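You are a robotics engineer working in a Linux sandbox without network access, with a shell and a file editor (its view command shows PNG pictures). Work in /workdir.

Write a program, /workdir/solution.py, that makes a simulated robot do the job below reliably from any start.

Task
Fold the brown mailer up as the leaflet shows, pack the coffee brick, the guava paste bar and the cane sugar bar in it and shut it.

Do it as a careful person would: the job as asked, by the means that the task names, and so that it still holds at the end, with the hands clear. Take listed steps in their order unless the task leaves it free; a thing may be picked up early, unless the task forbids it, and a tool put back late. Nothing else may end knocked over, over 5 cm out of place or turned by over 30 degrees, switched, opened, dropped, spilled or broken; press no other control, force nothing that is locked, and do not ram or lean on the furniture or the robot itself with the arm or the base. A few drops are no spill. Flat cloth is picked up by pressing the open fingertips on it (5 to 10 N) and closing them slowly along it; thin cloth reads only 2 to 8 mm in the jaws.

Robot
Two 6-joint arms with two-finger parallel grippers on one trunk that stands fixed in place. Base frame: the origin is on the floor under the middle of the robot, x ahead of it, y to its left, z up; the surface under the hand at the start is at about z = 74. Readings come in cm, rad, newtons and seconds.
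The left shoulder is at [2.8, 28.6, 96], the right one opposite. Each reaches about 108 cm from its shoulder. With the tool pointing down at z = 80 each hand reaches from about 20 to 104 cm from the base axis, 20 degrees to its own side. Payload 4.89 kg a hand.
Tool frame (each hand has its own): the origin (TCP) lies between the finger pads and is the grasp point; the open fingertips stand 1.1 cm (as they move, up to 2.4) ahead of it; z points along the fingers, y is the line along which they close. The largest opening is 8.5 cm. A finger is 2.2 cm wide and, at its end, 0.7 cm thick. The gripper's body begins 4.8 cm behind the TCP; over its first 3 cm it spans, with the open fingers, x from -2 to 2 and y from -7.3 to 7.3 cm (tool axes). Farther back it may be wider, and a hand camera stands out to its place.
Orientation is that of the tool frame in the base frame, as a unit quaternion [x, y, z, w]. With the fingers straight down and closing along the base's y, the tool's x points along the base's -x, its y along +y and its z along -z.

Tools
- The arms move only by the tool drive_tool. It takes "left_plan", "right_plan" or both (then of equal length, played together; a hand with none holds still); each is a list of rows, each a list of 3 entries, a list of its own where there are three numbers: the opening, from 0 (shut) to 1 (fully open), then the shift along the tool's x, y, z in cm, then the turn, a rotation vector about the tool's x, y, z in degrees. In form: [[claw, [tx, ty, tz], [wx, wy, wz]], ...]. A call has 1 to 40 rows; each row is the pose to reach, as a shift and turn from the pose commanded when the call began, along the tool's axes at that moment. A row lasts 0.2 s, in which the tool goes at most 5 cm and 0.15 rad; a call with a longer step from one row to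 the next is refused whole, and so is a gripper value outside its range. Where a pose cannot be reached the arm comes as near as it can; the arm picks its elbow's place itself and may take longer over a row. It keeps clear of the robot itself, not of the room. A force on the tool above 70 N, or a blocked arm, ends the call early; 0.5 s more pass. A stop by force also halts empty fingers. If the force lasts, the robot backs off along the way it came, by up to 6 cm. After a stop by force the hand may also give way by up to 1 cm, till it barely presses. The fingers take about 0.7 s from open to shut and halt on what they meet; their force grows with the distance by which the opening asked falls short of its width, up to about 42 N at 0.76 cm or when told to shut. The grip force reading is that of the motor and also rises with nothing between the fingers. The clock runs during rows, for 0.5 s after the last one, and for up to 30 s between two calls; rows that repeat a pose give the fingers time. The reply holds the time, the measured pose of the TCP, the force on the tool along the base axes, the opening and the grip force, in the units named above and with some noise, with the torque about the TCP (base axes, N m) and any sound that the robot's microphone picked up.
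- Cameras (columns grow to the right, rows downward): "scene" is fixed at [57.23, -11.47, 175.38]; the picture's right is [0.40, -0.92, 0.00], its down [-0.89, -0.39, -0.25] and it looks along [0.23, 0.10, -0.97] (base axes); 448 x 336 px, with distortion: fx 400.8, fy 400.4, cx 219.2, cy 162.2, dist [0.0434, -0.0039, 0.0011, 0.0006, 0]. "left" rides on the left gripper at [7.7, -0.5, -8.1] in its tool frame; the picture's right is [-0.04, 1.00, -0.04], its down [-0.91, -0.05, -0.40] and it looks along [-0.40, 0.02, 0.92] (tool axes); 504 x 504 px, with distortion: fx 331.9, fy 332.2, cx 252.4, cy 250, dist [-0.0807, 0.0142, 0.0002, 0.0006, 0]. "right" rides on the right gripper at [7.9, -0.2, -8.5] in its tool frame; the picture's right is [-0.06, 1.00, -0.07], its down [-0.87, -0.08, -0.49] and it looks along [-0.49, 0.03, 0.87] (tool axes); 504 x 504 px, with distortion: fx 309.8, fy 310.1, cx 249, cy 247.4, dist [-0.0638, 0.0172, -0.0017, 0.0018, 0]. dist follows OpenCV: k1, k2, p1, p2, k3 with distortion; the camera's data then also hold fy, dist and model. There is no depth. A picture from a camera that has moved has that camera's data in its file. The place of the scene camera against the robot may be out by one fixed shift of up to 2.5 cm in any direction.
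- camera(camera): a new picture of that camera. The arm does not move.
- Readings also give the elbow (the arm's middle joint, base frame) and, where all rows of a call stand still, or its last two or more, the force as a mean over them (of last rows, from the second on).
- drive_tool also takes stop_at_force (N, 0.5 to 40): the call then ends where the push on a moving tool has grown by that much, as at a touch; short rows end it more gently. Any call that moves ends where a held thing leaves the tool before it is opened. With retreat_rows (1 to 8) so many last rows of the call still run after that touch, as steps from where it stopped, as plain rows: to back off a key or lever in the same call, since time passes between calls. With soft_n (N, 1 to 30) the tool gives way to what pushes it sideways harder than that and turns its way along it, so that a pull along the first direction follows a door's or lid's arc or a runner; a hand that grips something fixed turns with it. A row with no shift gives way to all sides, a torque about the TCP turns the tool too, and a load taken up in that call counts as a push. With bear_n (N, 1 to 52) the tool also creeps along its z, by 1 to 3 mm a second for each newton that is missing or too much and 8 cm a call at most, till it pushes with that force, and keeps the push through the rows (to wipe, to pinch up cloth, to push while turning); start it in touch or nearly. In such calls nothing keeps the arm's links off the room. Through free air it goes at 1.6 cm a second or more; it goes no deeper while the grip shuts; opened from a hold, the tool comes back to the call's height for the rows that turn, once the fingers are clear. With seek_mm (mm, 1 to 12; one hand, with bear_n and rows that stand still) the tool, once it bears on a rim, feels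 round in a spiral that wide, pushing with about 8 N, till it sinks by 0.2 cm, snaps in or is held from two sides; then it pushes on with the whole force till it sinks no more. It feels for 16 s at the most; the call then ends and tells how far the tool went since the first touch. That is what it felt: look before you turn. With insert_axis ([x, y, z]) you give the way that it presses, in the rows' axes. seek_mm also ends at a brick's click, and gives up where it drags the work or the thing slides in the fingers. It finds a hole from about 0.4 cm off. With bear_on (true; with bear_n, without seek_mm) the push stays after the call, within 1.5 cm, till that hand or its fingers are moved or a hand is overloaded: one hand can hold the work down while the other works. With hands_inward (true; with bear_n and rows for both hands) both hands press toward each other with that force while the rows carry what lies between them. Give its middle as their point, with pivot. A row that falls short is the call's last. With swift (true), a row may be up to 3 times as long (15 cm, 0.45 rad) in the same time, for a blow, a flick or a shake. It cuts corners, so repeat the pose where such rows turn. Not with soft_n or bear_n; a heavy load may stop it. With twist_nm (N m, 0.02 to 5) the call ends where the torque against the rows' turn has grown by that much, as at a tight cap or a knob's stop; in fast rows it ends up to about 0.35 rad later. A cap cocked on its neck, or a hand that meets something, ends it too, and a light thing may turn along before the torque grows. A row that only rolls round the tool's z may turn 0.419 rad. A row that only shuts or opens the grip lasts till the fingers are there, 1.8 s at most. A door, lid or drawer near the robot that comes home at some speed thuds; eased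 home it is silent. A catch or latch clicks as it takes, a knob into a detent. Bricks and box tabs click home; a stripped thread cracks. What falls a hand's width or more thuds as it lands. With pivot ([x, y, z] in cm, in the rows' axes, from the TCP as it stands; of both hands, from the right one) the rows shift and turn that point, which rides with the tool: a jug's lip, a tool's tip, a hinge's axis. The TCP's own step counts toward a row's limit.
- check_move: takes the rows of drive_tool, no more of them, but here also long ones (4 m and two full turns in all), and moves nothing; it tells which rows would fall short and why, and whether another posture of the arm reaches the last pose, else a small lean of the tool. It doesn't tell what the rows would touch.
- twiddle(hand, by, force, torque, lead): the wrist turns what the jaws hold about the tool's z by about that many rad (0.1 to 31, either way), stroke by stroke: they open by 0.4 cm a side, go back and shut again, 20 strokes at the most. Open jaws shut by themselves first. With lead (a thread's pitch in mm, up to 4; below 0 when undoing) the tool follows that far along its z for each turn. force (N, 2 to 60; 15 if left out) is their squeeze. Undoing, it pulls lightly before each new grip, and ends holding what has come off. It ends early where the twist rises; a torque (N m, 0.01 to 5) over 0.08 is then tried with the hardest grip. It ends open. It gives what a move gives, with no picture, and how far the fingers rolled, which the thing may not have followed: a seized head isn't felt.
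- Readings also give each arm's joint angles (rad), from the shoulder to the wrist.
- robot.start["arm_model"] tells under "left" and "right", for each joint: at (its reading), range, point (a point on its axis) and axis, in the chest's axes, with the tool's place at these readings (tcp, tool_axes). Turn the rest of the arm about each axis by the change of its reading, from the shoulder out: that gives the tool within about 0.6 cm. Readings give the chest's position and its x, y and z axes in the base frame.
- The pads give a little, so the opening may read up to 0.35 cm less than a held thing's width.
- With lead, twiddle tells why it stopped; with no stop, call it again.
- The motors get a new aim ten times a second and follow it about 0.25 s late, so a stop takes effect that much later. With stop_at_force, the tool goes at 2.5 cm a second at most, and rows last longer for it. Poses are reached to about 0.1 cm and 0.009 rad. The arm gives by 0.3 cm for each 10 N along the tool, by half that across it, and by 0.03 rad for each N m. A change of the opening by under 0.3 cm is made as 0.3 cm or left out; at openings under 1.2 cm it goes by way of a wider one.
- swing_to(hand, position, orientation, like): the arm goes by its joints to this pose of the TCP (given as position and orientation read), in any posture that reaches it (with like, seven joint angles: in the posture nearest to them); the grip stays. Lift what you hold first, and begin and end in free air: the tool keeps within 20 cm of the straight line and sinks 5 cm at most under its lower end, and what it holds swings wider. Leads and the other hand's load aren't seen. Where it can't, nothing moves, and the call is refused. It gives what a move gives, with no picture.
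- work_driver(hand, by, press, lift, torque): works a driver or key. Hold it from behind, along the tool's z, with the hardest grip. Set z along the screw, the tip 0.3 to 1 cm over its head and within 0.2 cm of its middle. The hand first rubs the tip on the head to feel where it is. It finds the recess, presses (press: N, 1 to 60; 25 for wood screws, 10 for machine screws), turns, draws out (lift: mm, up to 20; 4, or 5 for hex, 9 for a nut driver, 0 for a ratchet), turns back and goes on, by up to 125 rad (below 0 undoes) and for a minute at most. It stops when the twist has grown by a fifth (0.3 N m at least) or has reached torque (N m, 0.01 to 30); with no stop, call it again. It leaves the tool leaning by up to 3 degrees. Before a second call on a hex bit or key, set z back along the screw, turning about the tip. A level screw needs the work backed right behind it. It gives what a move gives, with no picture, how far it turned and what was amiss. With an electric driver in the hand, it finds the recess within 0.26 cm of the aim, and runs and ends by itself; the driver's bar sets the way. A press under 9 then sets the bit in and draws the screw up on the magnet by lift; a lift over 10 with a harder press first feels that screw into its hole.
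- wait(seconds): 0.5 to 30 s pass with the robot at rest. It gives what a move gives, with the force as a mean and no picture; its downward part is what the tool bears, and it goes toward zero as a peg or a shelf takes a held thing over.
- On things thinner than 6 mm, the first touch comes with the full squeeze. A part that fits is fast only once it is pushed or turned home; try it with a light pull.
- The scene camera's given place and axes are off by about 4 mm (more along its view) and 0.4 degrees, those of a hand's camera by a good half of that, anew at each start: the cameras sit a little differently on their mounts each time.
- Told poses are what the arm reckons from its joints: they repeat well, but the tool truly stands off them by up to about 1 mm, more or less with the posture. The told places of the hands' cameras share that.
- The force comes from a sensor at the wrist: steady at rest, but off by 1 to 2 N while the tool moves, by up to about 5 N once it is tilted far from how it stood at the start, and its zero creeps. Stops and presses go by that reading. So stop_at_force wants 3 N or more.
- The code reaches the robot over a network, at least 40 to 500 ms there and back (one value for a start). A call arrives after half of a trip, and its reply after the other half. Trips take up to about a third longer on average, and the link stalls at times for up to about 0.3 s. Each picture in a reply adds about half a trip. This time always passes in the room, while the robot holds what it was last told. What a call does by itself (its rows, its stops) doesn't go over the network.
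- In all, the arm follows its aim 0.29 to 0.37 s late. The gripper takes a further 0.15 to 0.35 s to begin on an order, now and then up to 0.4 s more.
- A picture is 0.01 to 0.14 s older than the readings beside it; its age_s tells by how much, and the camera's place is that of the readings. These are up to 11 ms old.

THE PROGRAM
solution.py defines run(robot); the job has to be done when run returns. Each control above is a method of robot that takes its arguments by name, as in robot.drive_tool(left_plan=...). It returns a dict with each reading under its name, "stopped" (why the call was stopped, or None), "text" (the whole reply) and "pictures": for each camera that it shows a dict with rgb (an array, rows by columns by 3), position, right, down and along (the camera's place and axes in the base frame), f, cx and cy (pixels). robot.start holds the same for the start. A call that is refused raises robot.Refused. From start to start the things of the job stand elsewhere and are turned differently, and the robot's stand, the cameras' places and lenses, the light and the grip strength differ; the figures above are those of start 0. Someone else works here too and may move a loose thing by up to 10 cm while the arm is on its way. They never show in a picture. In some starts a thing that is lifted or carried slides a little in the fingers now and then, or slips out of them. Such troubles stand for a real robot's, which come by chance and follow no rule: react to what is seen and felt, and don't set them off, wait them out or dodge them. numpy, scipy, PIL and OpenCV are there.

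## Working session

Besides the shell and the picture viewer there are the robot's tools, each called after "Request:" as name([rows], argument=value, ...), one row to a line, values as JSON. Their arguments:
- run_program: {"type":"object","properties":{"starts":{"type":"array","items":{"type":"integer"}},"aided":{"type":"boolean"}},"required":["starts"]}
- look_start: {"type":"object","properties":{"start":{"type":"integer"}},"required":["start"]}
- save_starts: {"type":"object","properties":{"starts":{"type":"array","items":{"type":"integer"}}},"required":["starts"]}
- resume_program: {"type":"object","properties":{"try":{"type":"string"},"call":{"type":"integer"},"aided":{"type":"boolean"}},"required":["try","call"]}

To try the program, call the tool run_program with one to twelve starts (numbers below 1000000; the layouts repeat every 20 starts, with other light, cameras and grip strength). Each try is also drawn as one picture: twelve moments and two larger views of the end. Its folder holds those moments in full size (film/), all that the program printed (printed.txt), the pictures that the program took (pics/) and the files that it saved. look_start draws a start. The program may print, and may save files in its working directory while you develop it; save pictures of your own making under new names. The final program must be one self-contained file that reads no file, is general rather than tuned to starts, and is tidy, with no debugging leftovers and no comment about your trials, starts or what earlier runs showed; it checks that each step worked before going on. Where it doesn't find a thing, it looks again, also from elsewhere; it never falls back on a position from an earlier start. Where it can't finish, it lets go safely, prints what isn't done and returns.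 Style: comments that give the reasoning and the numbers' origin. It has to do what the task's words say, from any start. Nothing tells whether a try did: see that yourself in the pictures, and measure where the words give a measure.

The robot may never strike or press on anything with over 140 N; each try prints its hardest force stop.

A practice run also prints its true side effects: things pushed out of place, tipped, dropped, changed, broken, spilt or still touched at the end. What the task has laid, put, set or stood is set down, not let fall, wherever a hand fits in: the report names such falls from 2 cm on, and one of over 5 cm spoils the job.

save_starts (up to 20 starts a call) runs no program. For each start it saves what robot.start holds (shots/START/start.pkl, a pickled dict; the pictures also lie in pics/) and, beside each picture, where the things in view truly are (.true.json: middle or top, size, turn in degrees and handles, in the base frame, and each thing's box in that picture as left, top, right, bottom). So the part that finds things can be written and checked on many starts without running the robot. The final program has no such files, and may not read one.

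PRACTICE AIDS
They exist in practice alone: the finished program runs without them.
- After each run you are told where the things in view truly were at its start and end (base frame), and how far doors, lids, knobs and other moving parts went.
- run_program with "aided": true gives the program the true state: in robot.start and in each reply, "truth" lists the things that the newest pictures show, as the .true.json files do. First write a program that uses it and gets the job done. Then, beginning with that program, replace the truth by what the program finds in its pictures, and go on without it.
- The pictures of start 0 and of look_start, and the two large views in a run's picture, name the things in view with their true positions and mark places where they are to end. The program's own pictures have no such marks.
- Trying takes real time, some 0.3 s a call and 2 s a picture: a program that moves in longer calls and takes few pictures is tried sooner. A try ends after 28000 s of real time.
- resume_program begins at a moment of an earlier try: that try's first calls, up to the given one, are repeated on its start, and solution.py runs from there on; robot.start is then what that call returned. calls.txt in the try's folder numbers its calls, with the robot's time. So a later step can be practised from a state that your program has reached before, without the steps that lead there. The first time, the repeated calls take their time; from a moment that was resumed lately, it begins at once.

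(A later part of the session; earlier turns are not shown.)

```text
truly, parts that move: brown mailer left inner wall turns from 90 (shut) to 0 (open) degrees: -0 at the start, -0 to 109.7 on the way, 87.1 at the end; brown mailer left wall top turns from 90 (shut) to 0 (open) degrees: -0 at the start, -0.4 to 96.8 on the way, 92.3 at the end; brown mailer left outer wall turns from 90 (shut) to 0 (open) degrees: -0 at the start, -0 to 90.4 on the way, 89.6 at the end; brown mailer right front ear turns from 90 (shut) to 0 (open) degrees: -0 at the start, -71.2 to 166.4 on the way, 89.4 at the end; brown mailer left back ear turns from 90 (shut) to 0 (open) degrees: 0 at the start, -76.2 to 161.6 on the way, 89.5 at the end; brown mailer left lid wing turns from 90 (shut) to 0 (open) degrees: 0 at the start, -0.4 to 172 on the way, 95.2 at the end; brown mailer left front ear turns from 90 (shut) to 0 (open) degrees: -0 at the start, -71.2 to 166.9 on the way, 89.5 at the end; brown mailer front wall turns from 90 (shut) to 0 (open) degrees: 0 at the start, 0 to 161 on the way, 89.3 at the end
The mailer is folded, packed and shut.

start 217: the program ran to its end; ended at 116 s after 60 calls; force stops 0; side effects: none; picture: runs/042_start217/film.png
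truly, at the start (base frame, cm): brown mailer middle [58.0, -13.9, 74.6], turned -82.0 degrees; coffee brick middle [76.7, -34.4, 75.5], turned -75.0 degrees; brown mailer inside top [58.4, -13.8, 74.7], turned -82.0 degrees; guava paste bar middle [59.0, 16.0, 75.3], turned 51.0 degrees; cane sugar bar middle [74.2, -43.4, 75.3], turned 9.0 degrees; brown mailer left inner wall middle [55.1, 5.6, 74.6], turned to -0.0 degrees (shut 90.0, open 0.0); brown mailer left wall top middle [55.7, 2.2, 74.6], turned to -0.0 degrees (shut 90.0, open 0.0); brown mailer left outer wall middle [56.2, -1.4, 74.6], turned to -0.0 degrees (shut 90.0, open 0.0); brown mailer left back ear middle [64.5, -1.5, 74.6], turned to 0.0 degrees (shut 90.0, open 0.0); brown mailer left front ear middle [48.2, -3.9, 74.6], turned to -0.0 degrees (shut 90.0, open 0.0); brown mailer left lid wing middle [72.9, -1.0, 74.6], turned to 0.0 degrees (shut 90.0, open 0.0); brown mailer back wall middle [66.3, -12.6, 74.6], turned to -0.0 degrees (shut 90.0, open 0.0); brown mailer right inner wall middle [60.9, -33.3, 74.6], turned to -0.0 degrees (shut 90.0, open 0.0); brown mailer front wall middle [49.7, -15.1, 74.6], turned to 0.0 degrees (shut 90.0, open 0.0); brown mailer right wall top middle [60.4, -29.9, 74.6], turned to -0.0 degrees (shut 90.0, open 0.0); brown mailer lid middle [74.5, -11.4, 74.6], turned to -0.0 degrees (shut 90.0, open 0.0)
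truly, at the end (base frame, cm): brown mailer middle [58.1, -13.9, 74.6], turned -81.0 degrees; coffee brick middle [76.7, -34.4, 75.5], turned -75.0 degrees; brown mailer inside top [58.5, -13.8, 74.7], turned -81.0 degrees; guava paste bar middle [59.0, 16.0, 75.3], turned 51.0 degrees; cane sugar bar middle [74.2, -43.4, 75.3], turned 9.0 degrees; brown mailer right front ear middle [52.6, -26.1, 76.8], turned to 0.0 degrees (shut 90.0, open 0.0); brown mailer right inner wall middle [61.1, -33.3, 74.6], turned to -0.0 degrees (shut 90.0, open 0.0); brown mailer right wall top middle [60.6, -29.9, 74.6], turned to -0.0 degrees (shut 90.0, open 0.0); brown mailer right outer wall middle [60.0, -26.3, 74.6], turned to 0.1 degrees (shut 90.0, open 0.0); brown mailer front wall middle [50.8, -15.0, 76.9], turned to 46.2 degrees (shut 90.0, open 0.0); brown mailer right back ear middle [68.0, -23.8, 74.6], turned to 0.0 degrees (shut 90.0, open 0.0)
truly, parts that move: brown mailer left inner wall turns from 90 (shut) to 0 (open) degrees: -0 at the start, -0 to -0 on the way, 0 at the end; brown mailer left wall top turns from 90 (shut) to 0 (open) degrees: -0 at the start, -0 to -0 on the way, 0 at the end; brown mailer left outer wall turns from 90 (shut) to 0 (open) degrees: -0 at the start, -0 to 0.1 on the way, 0.1 at the end; brown mailer left back ear turns from 90 (shut) to 0 (open) degrees: 0 at the start, 0 to 0 on the way, 0 at the end; brown mailer left front ear turns from 90 (shut) to 0 (open) degrees: -0 at the start, -0 to -0 on the way, 0 at the end; brown mailer left lid wing turns from 90 (shut) to 0 (open) degrees: 0 at the start, 0 to 0 on the way, 0 at the end; brown mailer back wall turns from 90 (shut) to 0 (open) degrees: -0 at the start, -0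 to -0 on the way, 0 at the end; brown mailer right inner wall turns from 90 (shut) to 0 (open) degrees: -0 at the start, -0 to -0 on the way, -0 at the end
Trouble: a pose was out of reach.
Trouble: a pose was out of reach.
Trouble: a pose was out of reach.
Not done: front and back walls, ears, side walls, packing the coffee brick, packing the guava paste bar, packi
```

```bash
cd /workdir && wc -l src/*.py && cat src/d_job.py
```

```text
  187 src/a_model.py
  228 src/b_arms.py
  457 src/c_eyes.py
  843 src/d_job.py
   88 src/z_dev.py
 1803 total
# ----------------------------------------------------------------------------- the job

CARRY = 4.5     # a lift by this much takes the sagging blank over the gifts
ALOFT = 26      # fingertips this high pass over the upright lid
TRIES = 4       # for each step


class Job:
    def __init__(self, robot):
        # Until the mailer is found, its frame lies in the middle of the arms' reach, at
        # the table's stated height.
        self.mailer = Mailer((68, 0, 74), -90)
        self.arms = Arms(robot, self.mailer)
        self.eyes = Eyes(robot, self.arms, self.mailer)
        self.folds = self.mailer.folds
        self.gifts, self.widths = {}, {}

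    # ------------------------------------------------------------ places to wait and look

    def nearer(self, point):
        return min(self.arms.hands, key=lambda hand: np.linalg.norm(point - SHOULDER[hand.name]))

    def lead(self):
        """The hand that reaches the lid more easily, and the other one."""
        hand = min(self.arms.hands, key=lambda hand: hand.stretch(
            *hand.to_base(vec(8, TUCK_Y, 5), tool(55))))
        return hand, hand.other

    def perch(self, hand):
        """Waypoint beside the box, clear of all flaps, from which the camera sees it.

        On the side of a skew mailer that points away it is swung toward the robot.
        """
        away = hand.frame()[0]
        swing = rz(-np.sign(away[1]) * np.degrees(np.arcsin(max(away[0], 0))))
        return swing @ vec(22, 2, 15), swing @ tool(42, 0 if away[1] > 0 else 179), 0

    def rest(self):
        """Let go of the mailer and wait on the perches."""
        for hand in self.arms.hands:
            self.release(hand)
        self.arms.go({hand: [self.perch(hand)] for hand in self.arms.hands}, 22)

    def stand_clear(self, x=38, y=42):
        """Hold the hands high at x and y or -y; by default, out of the scene camera's way."""
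        paths = {}
        for hand in self.arms.hands:
            self.release(hand)
            tip = hand.aim()[0]
            place = vec(x, y * np.sign(SHOULDER[hand.name][1]), self.mailer.origin[2] + ALOFT)
            paths[hand] = [((*tip[:2], max(tip[2], ALOFT)),),
                           (*hand.from_base(place, rz(-90) @ DOWN), OPEN)]
        self.arms.go(paths, 22)

    def lookouts(self):
        """Views of the whole table: from the scene camera, then twice from the hands."""
        self.stand_clear()
        yield [self.eyes.view('scene')]
        for x, y in ((52, 26), (72, 36)):
            self.stand_clear(x, y)
            yield [self.eyes.view(hand.name) for hand in self.arms.hands]

    def back_out(self):
        """After trouble: draw the working hand back along its fingers, then let go."""
        for hand in sorted(self.arms.hands, key=lambda hand: bool(hand.leave)):
            with contextlib.suppress(Hindered):
                tip, turn = hand.aim()
                if not hand.leave and tip[2] < ALOFT - 1:
                    if hand.width() > hand.gap + CARD / 2:
                        hand.set_gap(min(hand.width() + 2.5, OPEN))
                    hand.go([(tip - 8 * turn[:, 2],)], 8)
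                self.release(hand)
        with contextlib.suppress(Hindered):
            self.stand_clear()

    # ------------------------------------------------------------------ finding the blank

    def find_mailer(self):
        if not any(map(self.eyes.find_mailer, self.lookouts())):
            raise Hindered('the mailer was not found')

    def note_gifts(self, views):
        """Note where the gifts lie, so that the mailer is not moved onto them."""
        for name in GIFTS:
            gift = self.eyes.find_gift(views, name, self.mailer.origin, 45)
            if gift:
                self.gifts[name] = gift

    def room(self, mailer, back):
        return min((mailer.room(gift.outline(), back) for gift in self.gifts.values()), default=np.inf)

    def survey(self):
        """Find the blank. Each hand then looks twice, half a turn apart, which tells
        the error of its camera's mount from the place of the blank."""
        self.find_mailer()
        hands, scene, views = self.arms.hands, self.eyes.view('scene'), []
        home = 0 if self.mailer.faces_robot() else 180
        for stations in ([((22, 3, 24), tool(0, home)), ((14, 3, 20), tool(10, 90))],
                         [((20, 3, 21), tool(5, home)), ((18, 3, 21), tool(20, -90))]):
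            self.arms.go(dict.fromkeys(hands, stations), 22, dwell=1)
            views += [self.eyes.view(hand.name) for hand in hands]
        self.eyes.calibrate(scene, views)
        self.note_gifts([scene, *views[2:]])
        self.rest()

    def take_stock(self):
        """After trouble the mailer may stand elsewhere, and its walls may have moved."""
        if self.eyes.card:
            self.find_mailer()
            self.rest()
            self.eyes.look({name: self.folds[name] for name in ('front', 'back', 'lid')})

    # ------------------------------------------------------------------------ the holders

    def release(self, hand):
        leave, hand.leave = hand.leave, None
        if leave:
            leave(hand)

    def press(self, hand, height, force, slant=0):
        """Hold the mailer down with fingertips that should come to rest at that height."""
        hand.leave = self.leave_press
        hand.bear(force, slant)
        if abs(hand.tip()[2] - height) > 0.7:
            raise Hindered('the holding fingers did not come down on the card')

    def hold_base(self, hand):
        """Pin the middle of the base, with the hand clear of the rising walls.

        The press is slanted, since the arm by itself also pushes away from the robot.
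        """
        y, turn, slant = ((0, rz(-4) @ tool(40, 22), 16) if self.mailer.faces_robot()
                          else (-2, rz(-10) @ tool(50, -90), -12))
        self.release(hand)
        hand.go([((13, y - 1, 14), turn, 0), ((3.5, y, 4),)], 20)
        hand.go([((1.5, y, 1.4),)], 8)
        self.press(hand, 0.8, 38, slant)
        self.eyes.look()
        if np.hypot(*hand.tip()[:2] - (1.5, y)) > 2:
            raise Hindered('the blank moved before it was held')

    def hold_flap(self, hand):
        """Pin a side flap with both fingers, out of the way of the lid and its wings."""
        self.release(hand)
        hand.go([((20, 0, 10), tool(20, 90), 7.65), ((17.6, 0, 4),)], 20)
        hand.go([((17.6, 0, 1),)], 5)
        self.press(hand, 0.5, 25)   # open fingers curl in from about 22 N each

    def tipping(self, holder, pivot, swing):
        """Waypoints that roll the held mailer about a point on the table."""
        (tip, turn), pivot = holder.aim(), vec(*pivot, 0)
        free = vec(*tip[:2], holder.tip()[2])
        return [(tip, turn)] + [(pivot + rot(swing * part) @ (free - pivot), rot(swing * part) @ turn)
                                for part in np.linspace(0, 1, 8)]

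    def leave_press(self, hand):
        hand.lift_off()
        tip, turn = hand.aim()
        hand.go([(tip - 12 * turn[:, 2],), self.perch(hand)], 20)

    def hold_front(self, hand, deep):
        """Grip the upright front wall and press the box lightly on the table.

        The deep grip is the firmer one; the shallow one clears a packed box.
        """
        if hand.leave:
            return
        self.release(hand.other)
        self.eyes.look()
        x, z, lean, gap = (3.5, 3.0, 15, 4.2) if deep else (2.8, 4.4, 8, 2.2)
        top = spot(self.folds, 'front', x, FRONT_END)[1]
        hand.go([((14, -11, 12), tool(lean, 90), gap), ((x + 1, -8, 9),),
                 ((x + lean / 15, top, 8),)], 20)
        hand.go([((x, -WALL_Y, z),)], 8)
        hand.leave = self.leave_front
        self.pinch_card(hand, 'front wall')
        hand.shift(-0.4 * UP)   # about 9 N, through the give of the arm
        self.folds['front'] = 90

    def leave_front(self, hand):
        x = hand.aim()[0][0]
        hand.set_gap(2.2)
        hand.go([((x + 0.5, -WALL_Y, 8.5),), ((x + 1, -9, 9.5),), ((16, -11, 13),),
                 self.perch(hand)], 20)

    def hanging(self, twist, height):
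        """Waypoint that holds the mailer up by its lid, tilted back against the base's sag."""
        return spot({'back': 90}, 'tuck', 0, 24.5) + height * UP, tool(0, twist, -height)

    def grip_lid(self, hand, twist):
        top = spot(self.folds, 'tuck', 0, 24.5)
        hand.go([(top + vec(17, 0, 7), tool(0, twist), OPEN), (top + 6 * UP,)], 22)
        hand.go([(top,), self.hanging(twist, 0)], 10)
        hand.leave = self.leave_lid
        self.pinch_card(hand, 'lid')

    def leave_lid(self, hand):
        hand.set_gap(OPEN)
        hand.shift(7 * UP)
        hand.go([((21, 0, 26), DOWN)], 22)

    def pinch_card(self, hand, what):
        hand.set_gap(0)
        if not CARD / 2 < hand.width() < CARD * 2.5:
            raise Hindered(f'the fingers did not get hold of the {what}')

    # ---------------------------------------------------------------- front and back walls

    def crease_front(self):
        """Lift the front wall off the table by its edge and break its crease.

        No finger gets under flat card. The open fingertips stand on the table, push
        on the edge and carry it up by friction, rolling so that it cannot slip off.
        """
        if self.folds['front'] > 35 or not self.mailer.faces_robot():
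            return
        holder, worker = self.lead()
        self.hold_base(holder)
        y = FRONT_END - 1.6
        worker.go([((16, -11, 14), DOWN, 7.2), ((6, y - 3, 9),), ((0, y, 5),), ((0, y, 2.5),)], 20)
        worker.go([((0, y, 0.3),)], 8)
        flat = self.folds['front'] < 8
        if flat:
            self.nestle(worker)

        def edge(angle):
            roll = min(1.5 * angle, 35)
            depth = np.interp(angle, (10, 65, 100), (0, 0.6, 1.4))
            point = spot({'front': angle}, 'front', 0, FRONT_END + depth, 0.1)
            turn = tool(pitch=roll + max(angle - 60, 0) * 0.4)
            return point + turn @ vec(0.7, 0, 0.4) + rx(roll - 14) @ vec(0, -0.4, 0), turn

        # An edge that is already off the table simply rides on the fingers.
        preload = worker.aim()[0] - edge(0)[0] if flat else vec(0, 0.4, -0.6)
        angles = [0.5, 1.5, 3, 5, 7.5] * flat + [*sweep(10, 90, 5), *sweep(80, 50, 10)]
        worker.go([(point + preload, turn) for point, turn in map(edge, angles)], 8)
        worker.go([((0, -13, 4.5),), ((3, -13, 10),), ((16, -11, 14),)])
        self.rest()
        self.eyes.look({'front': 46})
        if self.folds['front'] < 35:
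            raise Hindered('the front wall did not come up')

    def nestle(self, hand):
        """Feel into the corner: 3 N down on the table and 21 N against the card's edge."""
        zero = hand.force()
        for _ in range(16):
            force, tip = hand.force() - zero, hand.aim()[0]
            down = force[2]
            push = -force[1] - 0.4 * max(down, 0)   # less the friction on the table
            room = tip[2] + 0.3                     # the table may end before the card does
            if (room < 0.01 or down > 1) and down < 7 and abs(push - 21) < 3:
                return
            sink = min(np.clip((3 - down) * 0.03 + 0.1 * (down < 0.7), -0.15, 0.2), room)
            on = np.clip((21 - push) * 0.014 + 0.2 * (push < 1.5), -0.1, 0.4)
            hand.shift(vec(0, on if room < 0.01 or down > 0.7 else 0, -sink))
        raise Hindered('the fingers found no purchase on the front edge')

    def fork(self, angle, aside=(0, 0, 0), shut=0.0):
        """Waypoint with the tuck flap's side edge lying on the lower of the open fingers.

        With the lid past upright the fingers can shut and stand up behind it.
        """
        lean, twist = (52, 0) if self.mailer.faces_robot() else (50, 179)
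        turn, gap = tool(lean + (20 - lean) * shut), OPEN * (1 - shut)
        edge = spot({'back': angle}, 'tuck', 7.75, 23.4, -CARD / 2)
        tip = edge + turn @ vec(-1.1, gap / 2, 2.3) + shut * vec(-1.5, 1.65, 0) + aside
        return tip, turn @ rz(-twist), gap

    def draw_near(self, holder):
        """Slide a far blank, by its held front wall, till the other hand reaches the lid.

        The base lies 12 cm or more from the table's edge, so it may come 6.5 cm nearer.
        """
        worker = holder.other
        tip, axes = worker.to_base(*self.fork(11)[:2])

        def cost(way):
            room = self.room(Mailer(self.mailer.origin + way, self.mailer.yaw), TUCK_Y)
            return 3 * max(0, worker.stretch(tip + way, axes) + 1) + np.linalg.norm(way) - min(room, 0)

        way = min((vec(x, y, 0) for x in sweep(0, -6.5, 0.5) for y in range(-6, 7)), key=cost)
        if worker.stretch(tip, axes) > -0.5:
            holder.shift(way @ holder.frame(), 5)
            self.mailer.origin += way

    def reach_under_lid(self, worker):
        """Get a finger under the flat lid by tipping the blank by its sprung front wall.

        Gripped beyond its middle, the blank rests on the holder's side by its own weight.
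        It rolls about the line from that side flap's corner toward that wing's corner.
        """
        holder = worker.other
        grip, turn = spot(self.folds, 'front', -4.5, -8.0), tool(8, 90, 90 - self.folds['front'])
        holder.go([((14, -12, 14), turn, 3.6), ((0, -14, 11),), (grip - 6 * turn[:, 2],)], 20)
        holder.go([(grip,)], 8)
        holder.leave = self.leave_sprung_front
        self.pinch_card(holder, 'front wall')
        self.draw_near(holder)
        tipping = self.tipping(holder, (FLAP_END, 4.55), rz(26) @ vec(0, 17, 0))
        self.arms.go({holder: tipping, worker: [self.fork(11, (12, -3, 12))]}, 20)
        worker.go([self.fork(11, (8, 0, 3)), self.fork(11, (4, 0, 0.5)), self.fork(11)], 10)
        holder.go(tipping[::-1], 5)
        self.release(holder)
        self.folds['back'] = 8

    def leave_sprung_front(self, hand):
        hand.set_gap(3.6)
        tip, turn = hand.aim()
        hand.go([(tip - 6 * turn[:, 2],), ((0, -14, 11),), ((14, -12, 14),), self.perch(hand)], 20)

    def reach_under_overhang(self, worker):
        """Get a finger under a flat lid that points at the robot, beyond the table's edge.

        Where the finger meets the table instead, the blank is pushed out that much farther.
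        """
        for _ in range(3):
            self.hold_base(worker.other)
            way = [self.fork(-5, aside) for aside in ((8, 0, 16), (0, 6, 7), (0, 6, 0), (0, 0, 0))]
            worker.go(way[:2], 20)
            if not worker.go(way[2:], stop_at_force=7):
                return
            missing = worker.tip()[1] - way[3][0][1]
            worker.go([(worker.aim()[0] + vec(0, 6 - missing, 0.3),), *way[1::-1]], 10)
            self.rest()
            self.slide_blank(missing + 1)
        raise Hindered('there was no room for a finger under the lid')
< truncated lines 334-538 >
...hat order matters: if the inner
        crease gives before the top one, the tab ends too high to reach its slot. So the
        finger then pushes only 2 cm beyond them, which loads the top one a third more.
        """
        holder = worker.other
        far = FLAP_END if self.folds[holder.own('outer')] < 20 else SIDE_X
        tipping = self.tipping(holder, (far, 0), vec(0, np.degrees(5.2 / (FLAP_END + far)), 0))

        def at(outer, bend, lever, twist=-90):
            lean = np.interp(outer, (25, 70), (55, 20))
            inner = min(bend / 2, 10)
            return contact({'outer+': outer, 'top+': bend - inner, 'inner+': inner}, 'inner+',
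                           INNER_X + lever, -1, tool(lean, twist, 5),
                           off=2 * tand(max(0, 90 - lean - outer - bend)))

        self.arms.go({holder: tipping,
                      worker: [((28, -1, 8), tool(55, -90, 5), 0), ((25.5, -1, 3.6),)]}, 20)
        worker.go([((23, -1, 2.7),), ((20.5, -1, 2),)], 8)
        holder.go(tipping[::-1], 8)
        worker.go([at(outer, 8, np.interp(outer, (55, 85), (4.5, 2))) for outer in sweep(20, 90, 5)]
                  + [at(90, bend, 2) for bend in sweep(12, 62, 5)], 10)
        worker.go([at(90, 62, 2 + 2.5 * part, -90 + 90 * part) for part in sweep(0, 1, 0.08)], 8)

    def roll_flap(self, worker):
        """Roll the inner wall down with one finger while the other backs the outer wall."""
        def at(bend, spread=1.0):
            top = np.interp(bend, (62, 140, 150, 180), (52, 130, 130, 60))
            point = spot({'outer+': 90, 'top+': top, 'inner+': bend - top}, 'inner+',
                         INNER_X + 4.5, -1, -CARD / 2)
            lean = np.interp(bend, (90, 170), (20, 0))
            gap = spread * min(6, (9.5 - point[0]) / cosd(lean) + max(0, 90 - bend) / 20)
            return point + ry(lean) @ vec(gap / 2, 0, 0), tool(lean, 0, 5), gap

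        worker.go([at(62, spread) for spread in sweep(0, 1, 0.12)], 5)
        worker.go([at(bend) for bend in (*sweep(62, 150, 3.5), *sweep(152, 180, 1.5))], 5)
        worker.set_gap(0.25)
        pinched = worker.width()
        worker.set_gap(3.4)
        worker.go([((9, -1.3, 8.5),)], 10)
        if not 0.6 < pinched < 1.3:     # three layers of card
            raise Hindered('the side wall did not close up double')

    def seat_tab(self, worker):
        """Press on the inner side of the double wall's top, with about 15 N, to seat the tab."""
        worker.set_gap(0)
        worker.go([((8.4, -1, 7.3), tool(pitch=5))], 10)
        worker.go([((8.4, -1, 5.65),)], 1.5)
        worker.go([((8.4, -1, 7),), ((9, -1, 9.5),)], 6)
        worker.go([((15, -2, 12),), self.perch(worker)], 20)

    def fold_side(self, worker):
        self.hold_front(worker.other, deep=True)
        self.eyes.look({'back': self.folds['back']})
        self.set_back(worker)
        clicks = self.arms.clicks
        self.lift_flap(worker)
        self.roll_flap(worker)
        self.seat_tab(worker)
        for panel, angle in (('outer', 90), ('top', 95), ('inner', 85),
                             ('front ear', 90), ('back ear', 90)):
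            self.folds[worker.own(panel)] = angle
        self.folds['back'] = 89
        self.eyes.look()
        if self.arms.clicks == clicks:
            raise Hindered('the tab did not click into its slot')

    # ---------------------------------------------------------------------------- packing

    def approach(self, hand, gift):
        """Heading and pitch of a hand that is to grip a gift's long sides."""
        outward = gift.foot - SHOULDER[hand.name]
        bearing = np.degrees(np.arctan2(outward[1], outward[0]))
        heading = bearing + wrap(gift.yaw - bearing, 180) - 90
        # The camera stands out by 8 cm: turn it away from the lid and its wings.
        x, y, _ = self.mailer.from_base(gift.foot - 8 * rz(heading)[:, 1])
        if np.hypot(max(abs(x) - 13.8, 0), y - WALL_Y) < 3.8:
            heading += 180
        # A far gift is reached by pitching the wrist toward the arm.
        for pitch in range(6, 31, 3):
            if hand.stretch(gift.foot + 4 * UP, rz(heading) @ tool(pitch=pitch)) < 0:
                break
        return heading, pitch

    def close_in(self, hand, gift):
        """Bring the open fingers right over a gift, looking twice on the way down.

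        If someone has moved it meanwhile, the hand begins again from above. Gives the
        gift as last seen, or None, and the hand's pitch.
        """
        def over(height):
            return (*hand.from_base(gift.foot + height * UP, rz(heading) @ tool(pitch=pitch)),
                    OPEN if height > 5 else gift.width + 1.5)

        for _ in range(TRIES):
            heading, pitch = self.approach(hand, gift)
            path = [((*hand.aim()[0][:2], ALOFT),), over(ALOFT)]
            for height, speed, leeway in ((11, 22, 3), (3, 12, 1)):
                hand.go(path + [over(height)], speed, dwell=1)
                seen = self.eyes.find_gift([self.eyes.view(hand.name)], gift.name, gift.foot, 14)
                if not seen:
                    return None, pitch
                turned = wrap(seen.yaw - gift.yaw, 180)
                moved = max(np.linalg.norm(seen.foot - gift.foot), abs(turned) / 10)
                gift, heading, path = seen, heading + turned, []
                if moved > leeway:
                    break
            else:
                hand.go([over(2.6)], 8)
                return gift, pitch
        return None, pitch

    def pack(self, name, end):
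        """Find a gift and lay it in the box, at the end given by its sign or in the middle."""
        for views in self.lookouts():
            gift = self.eyes.find_gift(views, name, self.mailer.origin, 60)
            if not gift:
                continue
            x, y, _ = self.mailer.from_base(gift.foot)
            if abs(x) < SIDE_X and abs(y) < WALL_Y:
                if end in self.widths:      # it slipped out over the box, and is in
                    return
                continue
            hand = self.nearer(gift.foot)
            gift, pitch = self.close_in(hand, gift)
            if gift:
                self.carry_in(hand, gift, pitch, end)
                return
        raise Hindered(f'the {name} was not found')

    def carry_in(self, hand, gift, pitch, end):
        """Take the gift under the hand, carry it low to the box and set it down in there.

        At the ends it goes in aslant, since the knuckles need room above the side wall.
        The middle one ends with the fingertips on its neighbours, 1 cm over the floor.
        """
        height = 0.6 if end else 0.8
        (x, y, _), turn = hand.aim()
        way = [((x, y, 4), turn), ((max(x, 25), min(y, 22), 4), turn), ((25, -1, 4), tool(pitch=pitch)),
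               ((19, -2, 9.5), tool(pitch=pitch))]

        def held():
            return abs(hand.width() - gift.width - 0.1) < 0.45

        def carry(path, speed=15, **options):
            touched = hand.go(path, speed, **options)
            if not held():
                raise Hindered(f'the {gift.name} is not between the fingers')
            return touched

        def put_back(_):
            if held():
                hand.go([((*hand.aim()[0][:2], 9.5),), *way[::-1]])
                hand.go([((x, y, height),)], stop_at_force=5)
                hand.set_gap(gift.width + 1.5)

        if hand.go([((x, y, height),)], stop_at_force=6) and hand.tip()[2] > height + 0.3:
            raise Hindered(f'a finger came down on something beside the {gift.name}')
        hand.leave = put_back
        hand.set_gap(gift.width - 0.5)
        carry(way[:1], 8)
        carry(way[1:3], 18)
        width = self.widths[end] = hand.width()

        # Allow for how it sits now, in case it has slid in the fingers.
        tip = hand.tip()
        place = dict(zip('xyz', hand.to_base(tip - height * UP, turn)[0]), yaw=self.mailer.yaw + 90)
        seen = self.eyes.held_gift(hand, Gift({**gift.state, **place}))
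        tipped = np.clip(seen.state['slope'], -10 - pitch, 30 - pitch) * (abs(seen.state['slope']) > 5)
        grip = rx(tipped) @ (tip - hand.from_base(seen.foot, turn)[0]) * (0, 1, 1)
        self.eyes.look()

        end *= hand.side
        slant = ry(-20 * end)
        if end:
            goal = vec(end * (7.0 - width), 0.35, 0.4) + slant @ (grip + (end * width / 2, 0, 0))
        else:
            middle = hand.side * (self.widths[-1] - self.widths[1]) / 2
            goal = vec(middle, 0.35 + grip[1], 2.2)
        carry([way[3], ((end * 2, grip[1], 9.5), slant @ tool(pitch=pitch + tipped))], 14)
        if carry([(goal + slant @ UP * 2,), (goal,)], stop_at_force=5) and hand.tip()[2] > 5:
            raise Hindered(f'the {gift.name} caught on the rim')
        hand.leave = None
        hand.set_gap(width + 0.5)
        hand.go([((end * 2, -0.5, 9),), ((20, -3, 12), DOWN)])

    # ---------------------------------------------------------------------------- the lid

    def fold_tuck(self):
        """Break the tuck flap's crease by gripping the flap and tipping it forward."""
        worker = self.lead()[1]
        self.rest()
        self.hold_front(worker.other, deep=False)
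        turn = tool(35, -90)

        def at(angle, back=0.0):
            return (spot({'back': 89.5, 'tuck': angle}, 'tuck', 5, 24)
                    - back * rx(angle) @ turn[:, 2], rx(angle) @ turn)

        worker.go([(at(0, 8)[0] + vec(10, -2, 0), turn, 6), at(0, 6)], 20)
        worker.go([at(0)], 12)
        self.pinch_card(worker, 'tuck flap')
        # Beyond 85 degrees the wrist would come down on the table.
        worker.go([at(angle) for angle in sweep(5, 85, 5)])
        worker.go([at(angle) for angle in sweep(80, 40, 5)])
        worker.set_gap(3.4)
        worker.go([at(40, 7), ((22, -3, 20),), self.perch(worker)], 20)
        self.eyes.look({'tuck': 40})
        if self.folds['tuck'] < 25:
            raise Hindered('the tuck flap did not stay bent')

    def fold_wing(self):
        """Sweep a wing right round onto the lid, so that it stays a little past square."""
        worker = min(self.arms.hands, key=lambda hand: (self.folds[hand.own('wing')] > 85, bool(hand.leave)))
        self.hold_front(worker.other, deep=False)

        def at(angle, aside=(0, 0, 0), lid=0):
            part = np.interp(angle, (90, 170), (0, 1))
            turn = rx(15 * part) @ rz(-20 * part) @ tool(62)
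            tip = contact({'back': 89.5, 'lid': lid, 'wing+': angle}, 'wing+', 12.3, 16.8, turn)[0]
            return tip + aside, turn, 0

        worker.go([at(-25, (7, 0, 2))], 20)
        worker.go([*map(at, sweep(-25, 175, 10)), at(175, lid=-4)], 10, dwell=10)
        worker.go([*map(at, sweep(165, 70, 10)), at(70, (10, -2, 2)), self.perch(worker)], 20)
        self.eyes.look({worker.own('wing'): 95})
        if self.folds[worker.own('wing')] < 85:
            raise Hindered('a wing did not stay in')

    def shut_lid(self):
        """Fold the lid down with the tuck flap kept in, then press it home.

        The open jaws straddle the corner between the two: one finger holds the flap
        in at 118 degrees, so that its edge passes inside the front wall, while the
        other drives the lid.
        """
        worker, holder = self.lead()
        self.rest()
        self.eyes.look()
        holder.go([((16, -1, 11), tool(22, 90), 5.1), ((9.75, -1, 7.7),)], 12)
        self.press(holder, 6.5, 22)

        def straddle(lid, tuck, gap=None):
            folds = {'back': 89.5, 'lid': lid, 'tuck': tuck}
            pitch = np.interp(lid, (0, 68), (-15, 15))
            across, out = rx(pitch)[:, 1], -frames(folds)['lid'][0][:, 2]
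            point = spot(folds, 'tuck', 2, TUCK_Y + np.interp(lid, (20, 60), (4, 3)), -CARD / 2)
            if gap is None:
                gap = (spot(folds, 'lid', 0, 20, -CARD / 2) - point) @ out / (across @ out)
            return point + across * gap / 2, tool(20, 90, pitch), gap

        tip, turn, gap = straddle(0, 40, 5.5)
        worker.go([((20, 0, 26), turn, gap), (tip + 5 * UP,)], 20)
        worker.go([straddle(0, tuck, 5.9 - tuck / 100) for tuck in sweep(40, 118, 4)], 6)
        worker.go([straddle(lid, np.interp(lid, (54, 66), (118, 110)))
                   for lid in sweep(0, 66, 2)], 6)

        def on_lid(lid, gap):
            point = spot({'back': 89.5, 'lid': lid}, 'lid', 2, LID_Y + 5.2 + (lid - 66) / 8,
                         -CARD / 2)
            return point - rx(15)[:, 1] * gap / 2, None, gap

        # The front wall now holds the flap, so the front finger opens past that wall.
        worker.go([on_lid(66, gap) for gap in sweep(worker.gap, OPEN, 0.5)]
                  + [on_lid(lid, OPEN) for lid in sweep(68, 86, 2)], 6)
        worker.shift(-2 * UP, 2, stop_at_force=8)
        worker.shift(3 * UP, 4)
        worker.go([((10, -4, 14),), self.perch(worker)], 20)
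        self.rest()
        self.eyes.look({'lid': 91, 'tuck': 89})
        if self.folds['lid'] < 86:
            raise Hindered('the lid did not stay shut')

    # ------------------------------------------------------------------------- the order

    def steps(self):
        """What the leaflet shows, in its order: (what it does, method, arguments)."""
        left, right = self.arms.hands
        return [('finding the mailer', self.survey),
                ('front and back walls', self.crease_front),
                ('front and back walls', self.raise_back),
                ('front and back walls', self.turn_round),
                ('front and back walls', self.crease_front),
                ('front and back walls', self.raise_front),
                *(('ears', self.fold_ear, hand, wall) for hand in (right, left) for wall in ('back', 'front')),
                *(('side walls', self.fold_side, hand) for hand in (left, right)),
                *((f'packing the {name}', self.pack, name, end) for name, end in zip(GIFTS, (-1, 1, 0))),
                ('tuck flap', self.fold_tuck),
                ('first wing', self.fold_wing),
                ('second wing', self.fold_wing),
                ('shutting the lid', self.shut_lid)]

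    def attempt(self, step, *arguments):
        """Do a step; after trouble, let go, look afresh and try again. True if it worked."""
        for number in range(TRIES):
            try:
                if number:
                    self.take_stock()
                step(*arguments)
                return True
            except Hindered as trouble:
                print(f'Trouble: {trouble}.')
                self.back_out()
        return False


def run(robot):
    job = Job(robot)
    steps = job.steps()
    for number, (_, *step) in enumerate(steps):
        if not job.attempt(*step):
            print('Not done: ' + ', '.join(dict.fromkeys(what for what, *_ in steps[number:])) + '.')
            return
    print('The mailer is folded, packed and shut.')
```

```bash
cd /workdir && cat src/a_model.py src/b_arms.py
```

```text
"""Fold a die-cut mailer with two arms, pack three gifts in it and shut it.

Lengths are in cm, angles in degrees, forces in N.

The mailer's frame has its origin on the table under the middle of the base, x along
the base's long side, y toward the lid and z up. The blank is symmetric in x, so every
path is written for a hand on the +x side and mirrored for the other one.

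Two traits of the card shape all the moves. A fresh crease is stiff up to about 25
degrees and soft once broken, and it then keeps only about 0.55 of the largest angle
it has seen. So a panel that is to stand square by itself is bent to some 160 degrees.
And the blank weighs next to nothing, so one hand holds it whenever the other pushes.
"""
import contextlib
import copy
import itertools

import cv2
import numpy as np
from scipy.spatial.transform import Rotation

# ---------------------------------------------------------------------------- geometry

UP = np.array([0.0, 0.0, 1.0])


def vec(*values):
    return np.array(values, float)


def sind(angle):
    return np.sin(np.radians(angle))


def cosd(angle):
    return np.cos(np.radians(angle))


def tand(angle):
    return np.tan(np.radians(angle))


def rot(degrees):
    """Matrix of a rotation vector."""
    return cv2.Rodrigues(np.radians(np.asarray(degrees, float)))[0]


def rx(angle):
    return rot((angle, 0, 0))


def ry(angle):
    return rot((0, angle, 0))


def rz(angle):
    return rot((0, 0, angle))


def wrap(angle, period=360):
    return (angle + period / 2) % period - period / 2


def sweep(first, last, step):
    """Evenly spaced values from first to last, at most step apart."""
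    return np.linspace(first, last, int(np.ceil(abs(last - first) / step)) + 1)


# -------------------------------------------------------------------------- the mailer

# The die's measures on the flat blank, as the hand cameras show them.
CARD = 0.3          # thickness; the creases turn about the middle of it
WALL_Y = 5.15       # creases of the front and back walls
SIDE_X = 9.33       # creases of the outer side walls
FRONT_END = -11.68  # free edge of the front wall
LID_Y = 11.72       # crease between back wall and lid
TUCK_Y = 21.63      # crease between lid and tuck flap
INNER_X = 16.51     # crease between a side wall's narrow top and its inner wall
FLAP_END = 22.8     # free edge of an inner wall


def die():
    """Panels, parents first: name -> (parent, point on crease, crease axis, outline).

    Side panels end in '+' or '-'. Outlines run anticlockwise, and a positive fold
    lifts a panel toward the inside of the box.
    """
    def whole(half):
        return half + [(-x, y) for x, y in half[::-1]]

    panels = {
        'base': (None, (0, 0), (1, 0), whole([(SIDE_X, -WALL_Y), (SIDE_X, WALL_Y)])),
        'front': ('base', (0, -WALL_Y), (-1, 0), whole([(9, FRONT_END), (9, -WALL_Y)])),
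        'back': ('base', (0, WALL_Y), (1, 0), whole([(9, WALL_Y), (9, LID_Y)])),
        'lid': ('back', (0, LID_Y), (1, 0), whole([(8.22, LID_Y), (8.22, TUCK_Y)])),
        'tuck': ('lid', (0, TUCK_Y), (1, 0), whole(
            [(7.75, TUCK_Y), (7.75, 25.4), (7.5, 26.4), (6.75, 27.17), (5.7, 27.45)])),
    }
    ear = [(9, 5.45), (13.4, 5.5), (13.75, 5.9), (13.75, 9.85), (11.25, 11.25), (9, 11.45)]
    sides = {
        'outer': ('base', [(SIDE_X, -5.28), (15.84, -5.28), (15.84, 5.28), (SIDE_X, 5.28)]),
        'top': ('outer', [(15.84, -4.87), (INNER_X, -4.87), (INNER_X, 4.87), (15.84, 4.87)]),
        'inner': ('top', [(INNER_X, -4.87), (FLAP_END, -4.55), (FLAP_END, 4.55), (INNER_X, 4.87)]),
        'front ear': ('front', [(x, -y) for x, y in ear[::-1]]),
        'back ear': ('back', ear),
        'wing': ('lid', [(8.22, 11.9), (9.6, 12.2), (10.9, 12.9), (12.2, 14), (13.8, 16.1),
                         (13.8, 19), (8.22, 20.9)]),
    }
    for sign, tag in ((1, '+'), (-1, '-')):
        for name, (parent, outline) in sides.items():
            panels[name + tag] = (parent + tag if parent in sides else parent,
                                  (sign * outline[0][0], 0), (0, -sign),
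                                  [(sign * x, y) for x, y in outline][::sign])
    return panels


PANELS = die()


def frames(folds):
    """For each panel, the turn and shift that take it from flat to the given folds."""
    placed = {None: (np.eye(3), np.zeros(3))}
    for name, (parent, point, axis, _) in PANELS.items():
        turn, shift = placed[parent]
        angle = folds.get(name, 0)
        if angle:
            fold, pivot = rot(vec(*axis, 0) * angle), vec(*point, CARD / 2)
            turn, shift = turn @ fold, turn @ (pivot - fold @ pivot) + shift
        placed[name] = (turn, shift)
    return placed


def spot(folds, panel, x, y, depth=0.0):
    """Where the blank's point x, y gets to; depth counts from mid-card to the inside."""
    turn, shift = frames(folds)[panel]
    return turn @ vec(x, y, CARD / 2 + depth) + shift


class Mailer:
    """What is known of the mailer: its frame in the base frame and its folds."""

    def __init__(self, origin, yaw, folds=()):
        self.origin = np.array(origin, float)
        self.yaw = yaw
        self.folds = dict.fromkeys(PANELS, 0.0)
        self.folds.update(folds)

    def to_base(self, points):
        return np.asarray(points) @ rz(self.yaw).T + self.origin

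    def from_base(self, points):
        return (np.asarray(points) - self.origin) @ rz(self.yaw)

    def faces_robot(self):
        """True with the front wall toward the robot and the lid away from it."""
        return sind(self.yaw) < 0

    def room(self, points, back):
        """How far points stay off the open blank, which reaches to y = back."""
        x, y, _ = self.from_base(points).T
        flaps = np.maximum(abs(x) - FLAP_END - 1, abs(y) - 5.3)
        return np.minimum(flaps, np.max([abs(x) - 14, -14 - y, y - back], axis=0)).min()


# Each gift's usual length, width and thickness, which may differ by some percent, and
# its log colour as differences, which no camera's colour cast changes: brightness less
# the table's, redness and yellowness less the card's.
GIFTS = {'coffee brick': ((8.2, 5.1, 2.0), (0, -0.27, -0.24)),
         'guava paste bar': ((7.2, 4.1, 1.7), (0.25, 0.64, 0.07)),
         'cane sugar bar': ((6.6, 4.05, 1.7), (0.4, 0.06, 0.62))}


class Gift:
    """A gift: the middle of its underside, the heading and slope of its length, its size."""

    def __init__(self, state):
        self.state, self.name = state, state['gift']
        self.foot, self.yaw = vec(state['x'], state['y'], state['z']), state['yaw']
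        self.axes = rz(self.yaw) @ ry(state['slope'])
        self.size = state['scale'] * vec(*GIFTS[self.name][0])
        self.width = self.size[1]

    def outline(self):
        """The corners and the middles of the sides of its top, in the base frame."""
        ring = [(1, -1), (1, 0), (1, 1), (0, 1), (-1, 1), (-1, 0), (-1, -1), (0, -1)]
        return np.array([(x / 2, y / 2, 1) for x, y in ring]) * self.size @ self.axes.T + self.foot

# ---------------------------------------------------------------------------- the arms

OPEN = 8.5
MOST_ROWS = 40
# Fingers down and closing along x, the hand's camera on the front side.
DOWN = np.array([[0.0, -1, 0], [-1, 0, 0], [0, 0, -1]])
# From the arm model: upper arm and forearm add up to 81.7 cm, and the elbow stays bent.
SHOULDER = {'left': vec(6, 42, 96), 'right': vec(6, -42, 96)}
LONGEST = 80.3


class Hindered(Exception):
    """A step did not do what it should; the text says what was seen or felt."""


def tool(lean=0.0, twist=0.0, pitch=0.0):
    """Orientation with the wrist leaning out to the hand's side and pitched to the front.

    A twist of 90 puts the camera on the outer side, one of -90 on the inner side.
    """
    return rx(pitch) @ ry(lean) @ rz(twist) @ DOWN


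def ahead(gap):
    """How far the fingertips stand ahead of the TCP: they swing on 5.75 cm links,
    which gives the stated 1.1 cm when open and 2.4 cm when shut."""
    return np.sqrt(5.75 ** 2 - (gap / 2 - 0.55) ** 2) - 3.3


def standoff(turn, normal):
    """Reach of the shut tips along a normal: a block of 2.2 x 1.4 cm, rounded by 0.4 cm."""
    return 0.4 + 0.7 * abs(normal @ turn[:, 0]) + 0.3 * abs(normal @ turn[:, 1])


def contact(folds, panel, x, y, turn, gap=0.0, off=0.0):
    """Waypoint that sets the fingertip on the outside of a panel at the blank's x, y."""
    out = -frames(folds)[panel][0][:, 2]
    centre = spot(folds, panel, x, y, -CARD / 2) + out * (off + standoff(turn, out))
    return centre + 0.4 * turn[:, 2], turn, gap


def legal_steps(first, last):
    """The poses up to last, split so that no row exceeds 5 cm or 8.6 degrees."""
    shift = last[0] - first[0]
    swing = Rotation.from_matrix(first[1].T @ last[1]).as_rotvec(degrees=True)
    count = int(max(np.linalg.norm(shift) / 4.9, np.linalg.norm(swing) / 8.4)) + 1
    return [(first[0] + shift * part, first[1] @ rot(swing * part), last[2])
            for part in np.arange(1, count + 1) / count]


class Hand:
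    """One hand, steered in the mailer's frame, mirrored so that its own side is +x.

    A waypoint is (middle of the fingertips, orientation, gap). Entries that are left
    out or None stay as they are.
    """

    def __init__(self, arms, name):
        self.arms, self.name, self.other = arms, name, None
        self.gap = min(self.width(), OPEN)
        self.tcp, self.axes = self.measured()
        self.leave = None   # while the hand holds the mailer: how to let go of it
        self.bearing = -UP

    @property
    def side(self):
        return 1 if (self.name == 'right') == self.arms.mailer.faces_robot() else -1

    def own(self, panel):
        return panel + ('+' if self.side > 0 else '-')

    def frame(self):
        return rz(self.arms.mailer.yaw) * (self.side, 1, 1)

    def measured(self):
        reading = self.arms.reading
        return (np.array(reading[self.name + '_position']),
                Rotation.from_quat(reading[self.name + '_orientation']).as_matrix())

    def width(self):
        return self.arms.reading[self.name + '_finger_gap']

    def force(self):
        return np.array(self.arms.reading[self.name + '_ft_force']) @ self.frame()

    def from_base(self, tip, axes):
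        frame = self.frame()
        return (tip - self.arms.mailer.origin) @ frame, frame.T @ axes * (1, self.side, 1)

    def to_base(self, tip, turn):
        frame = self.frame()
        return self.arms.mailer.origin + frame @ tip, frame @ turn * (1, self.side, 1)

    def aim(self):
        """Commanded place of the fingertips and orientation."""
        return self.from_base(self.tcp + self.axes[:, 2] * ahead(self.gap), self.axes)

    def tip(self):
        """Measured place of the fingertips."""
        tcp, axes = self.measured()
        return self.from_base(tcp + axes[:, 2] * ahead(self.gap), axes)[0]

    def stretch(self, tip, axes):
        """How far a base-frame pose lies beyond the arm's reach; negative within it.

        The last two axes cross 26 cm behind the tips, 13.4 cm beside the arm's plane
        and 10 cm from the end of the forearm.
        """
        wrist = tip - 26 * axes[:, 2] - SHOULDER[self.name]
        offset = np.sign(SHOULDER[self.name][1]) * np.arcsin(min(1, 13.4 / np.hypot(*wrist[:2])))
        normal = rz(np.degrees(np.arctan2(wrist[1], wrist[0]) + offset))[:, 1]
        link = np.cross(axes[:, 2], normal)
        end = wrist - 10 * link / np.linalg.norm(link)
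        return np.linalg.norm(end - normal * (end @ normal)) - LONGEST

    def eased(self, tip, axes):
        """Lean the wrist toward the shoulder as far as it takes to reach the pose."""
        for _ in range(12):
            excess = self.stretch(tip, axes)
            if excess < 0.02:
                break
            axis = np.cross(axes[:, 2], tip - SHOULDER[self.name])
            axes = rot(axis / np.linalg.norm(axis) * min(2 * excess, 6)) @ axes
        return axes

    def poses(self, waypoints, speed):
        """Cut a path into one base-frame pose for each row of 0.2 s."""
        (tip, turn), gap = self.aim(), self.gap
        poses = [(self.tcp, self.axes, gap)]
        for waypoint in waypoints:
            goal = [now if new is None else new
                    for now, new in zip((tip, turn, gap), (*waypoint, None, None, None))]
            shift = np.asarray(goal[0], float) - tip
            swing = Rotation.from_matrix(turn.T @ goal[1]).as_rotvec(degrees=True)
            count = max(1, int(np.ceil(max(np.linalg.norm(shift) / (0.2 * speed),
                                           np.linalg.norm(swing) / 7.4) - 1e-6)))
            for part in np.arange(1, count + 1) / count:
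                point, axes = self.to_base(tip + shift * part, turn @ rot(swing * part))
                axes, opening = self.eased(point, axes), gap + (goal[2] - gap) * part
                poses += legal_steps(poses[-1], (point - axes[:, 2] * ahead(opening), axes, opening))
            tip, turn, gap = tip + shift, goal[1], goal[2]
        return poses[1:]

    def row(self, pose):
        tcp, axes, gap = pose
        swing = Rotation.from_matrix(self.axes.T @ axes).as_rotvec(degrees=True)
        return [float(np.clip(gap / OPEN, 0, 1)), ((tcp - self.tcp) @ self.axes).tolist(),
                swing.tolist()]

    def distance(self, pose):
        """How far a pose is from the commanded one, two degrees counting as 1 cm."""
        _, shift, swing = self.row(pose)
        return np.linalg.norm(shift) + np.linalg.norm(swing) / 2

    def go(self, waypoints, speed=15, **options):
        return self.arms.go({self: waypoints}, speed, **options)

    def shift(self, by, speed=15, **options):
        return self.go([(self.aim()[0] + by,)], speed, **options)

    def set_gap(self, gap):
        """Open or shut with the tips in place, and give the fingers time to get there."""
        self.go([(None, None, part) for part in sweep(self.gap, gap, 1.0)[1:]] or [()], dwell=3)

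    def bear(self, force, slant=0):
        """Press down from a little above, and keep pressing after the call."""
        self.bearing = rx(-slant) @ -UP
        axis = (self.frame() @ self.bearing @ self.axes).tolist()
        self.go([()], dwell=6, bear_n=force, insert_axis=axis, bear_on=True)

    def lift_off(self):
        """End a press. The aim lay up to 2 cm under the card, so first the arm relaxes."""
        self.go([(self.aim()[0] - self.bearing * rise,) for rise in (0.3, 0.7, 1.1, 1.5, 2, 2.6, 3.4)])
        self.tcp, self.axes = self.measured()


class Arms:
    """Plays the paths of one or both hands and keeps the newest reading."""

    def __init__(self, robot, mailer):
        self.robot, self.mailer, self.reading = robot, mailer, robot.start
        self.clicks = 0
        self.left, self.right = self.hands = Hand(self, 'left'), Hand(self, 'right')
        self.left.other, self.right.other = self.right, self.left

    def wait(self, seconds):
        self.reading = self.robot.wait(seconds=seconds)

    def go(self, paths, speed=15, dwell=0, **options):
        """Move along the waypoints in paths[hand]. True if a touch ended the move."""
        plans = {hand: hand.poses(path, speed) for hand, path in paths.items()}
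        count = max(map(len, plans.values())) + dwell
        for plan in plans.values():
            plan += plan[-1:] * (count - len(plan))
        done = 0
        while done < count:
            end = min(count, done + MOST_ROWS)
            rows = {hand.name + '_plan': [hand.row(pose) for pose in plan[done:end]]
                    for hand, plan in plans.items()}
            try:
                self.reading = self.robot.drive_tool(**rows, **options)
            except self.robot.Refused as refusal:
                raise Hindered(f'a move was refused ({refusal})') from None
            stopped, text = self.reading['stopped'], self.reading['text']
            self.clicks += text.count('click')
            for hand, plan in plans.items():
                hand.tcp, hand.axes, hand.gap = plan[end - 1]
            # After a stop, a press or a row that fell short, the aim is where the hand is.
            short = 'out of reach' in text
            for hand in self.hands:
                if stopped or hand in plans and (short or 'bear_n' in options):
                    hand.tcp, hand.axes = hand.measured()
            if short:
                raise Hindered('a pose was out of reach')
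            if stopped and 'left the tool' in stopped:
                # This is also reported when a push ends, so carry on from the nearest
                # row. Steps that carry something check the finger gap themselves.
                done = min(range(done, end), key=lambda row: sum(
                    hand.distance(plan[row]) for hand, plan in plans.items()))
            elif stopped:
                if 'stop_at_force' not in options or 'limit' in stopped or 'blocked' in stopped:
                    raise Hindered(stopped)
                return True
            else:
                done = end
        return False
```

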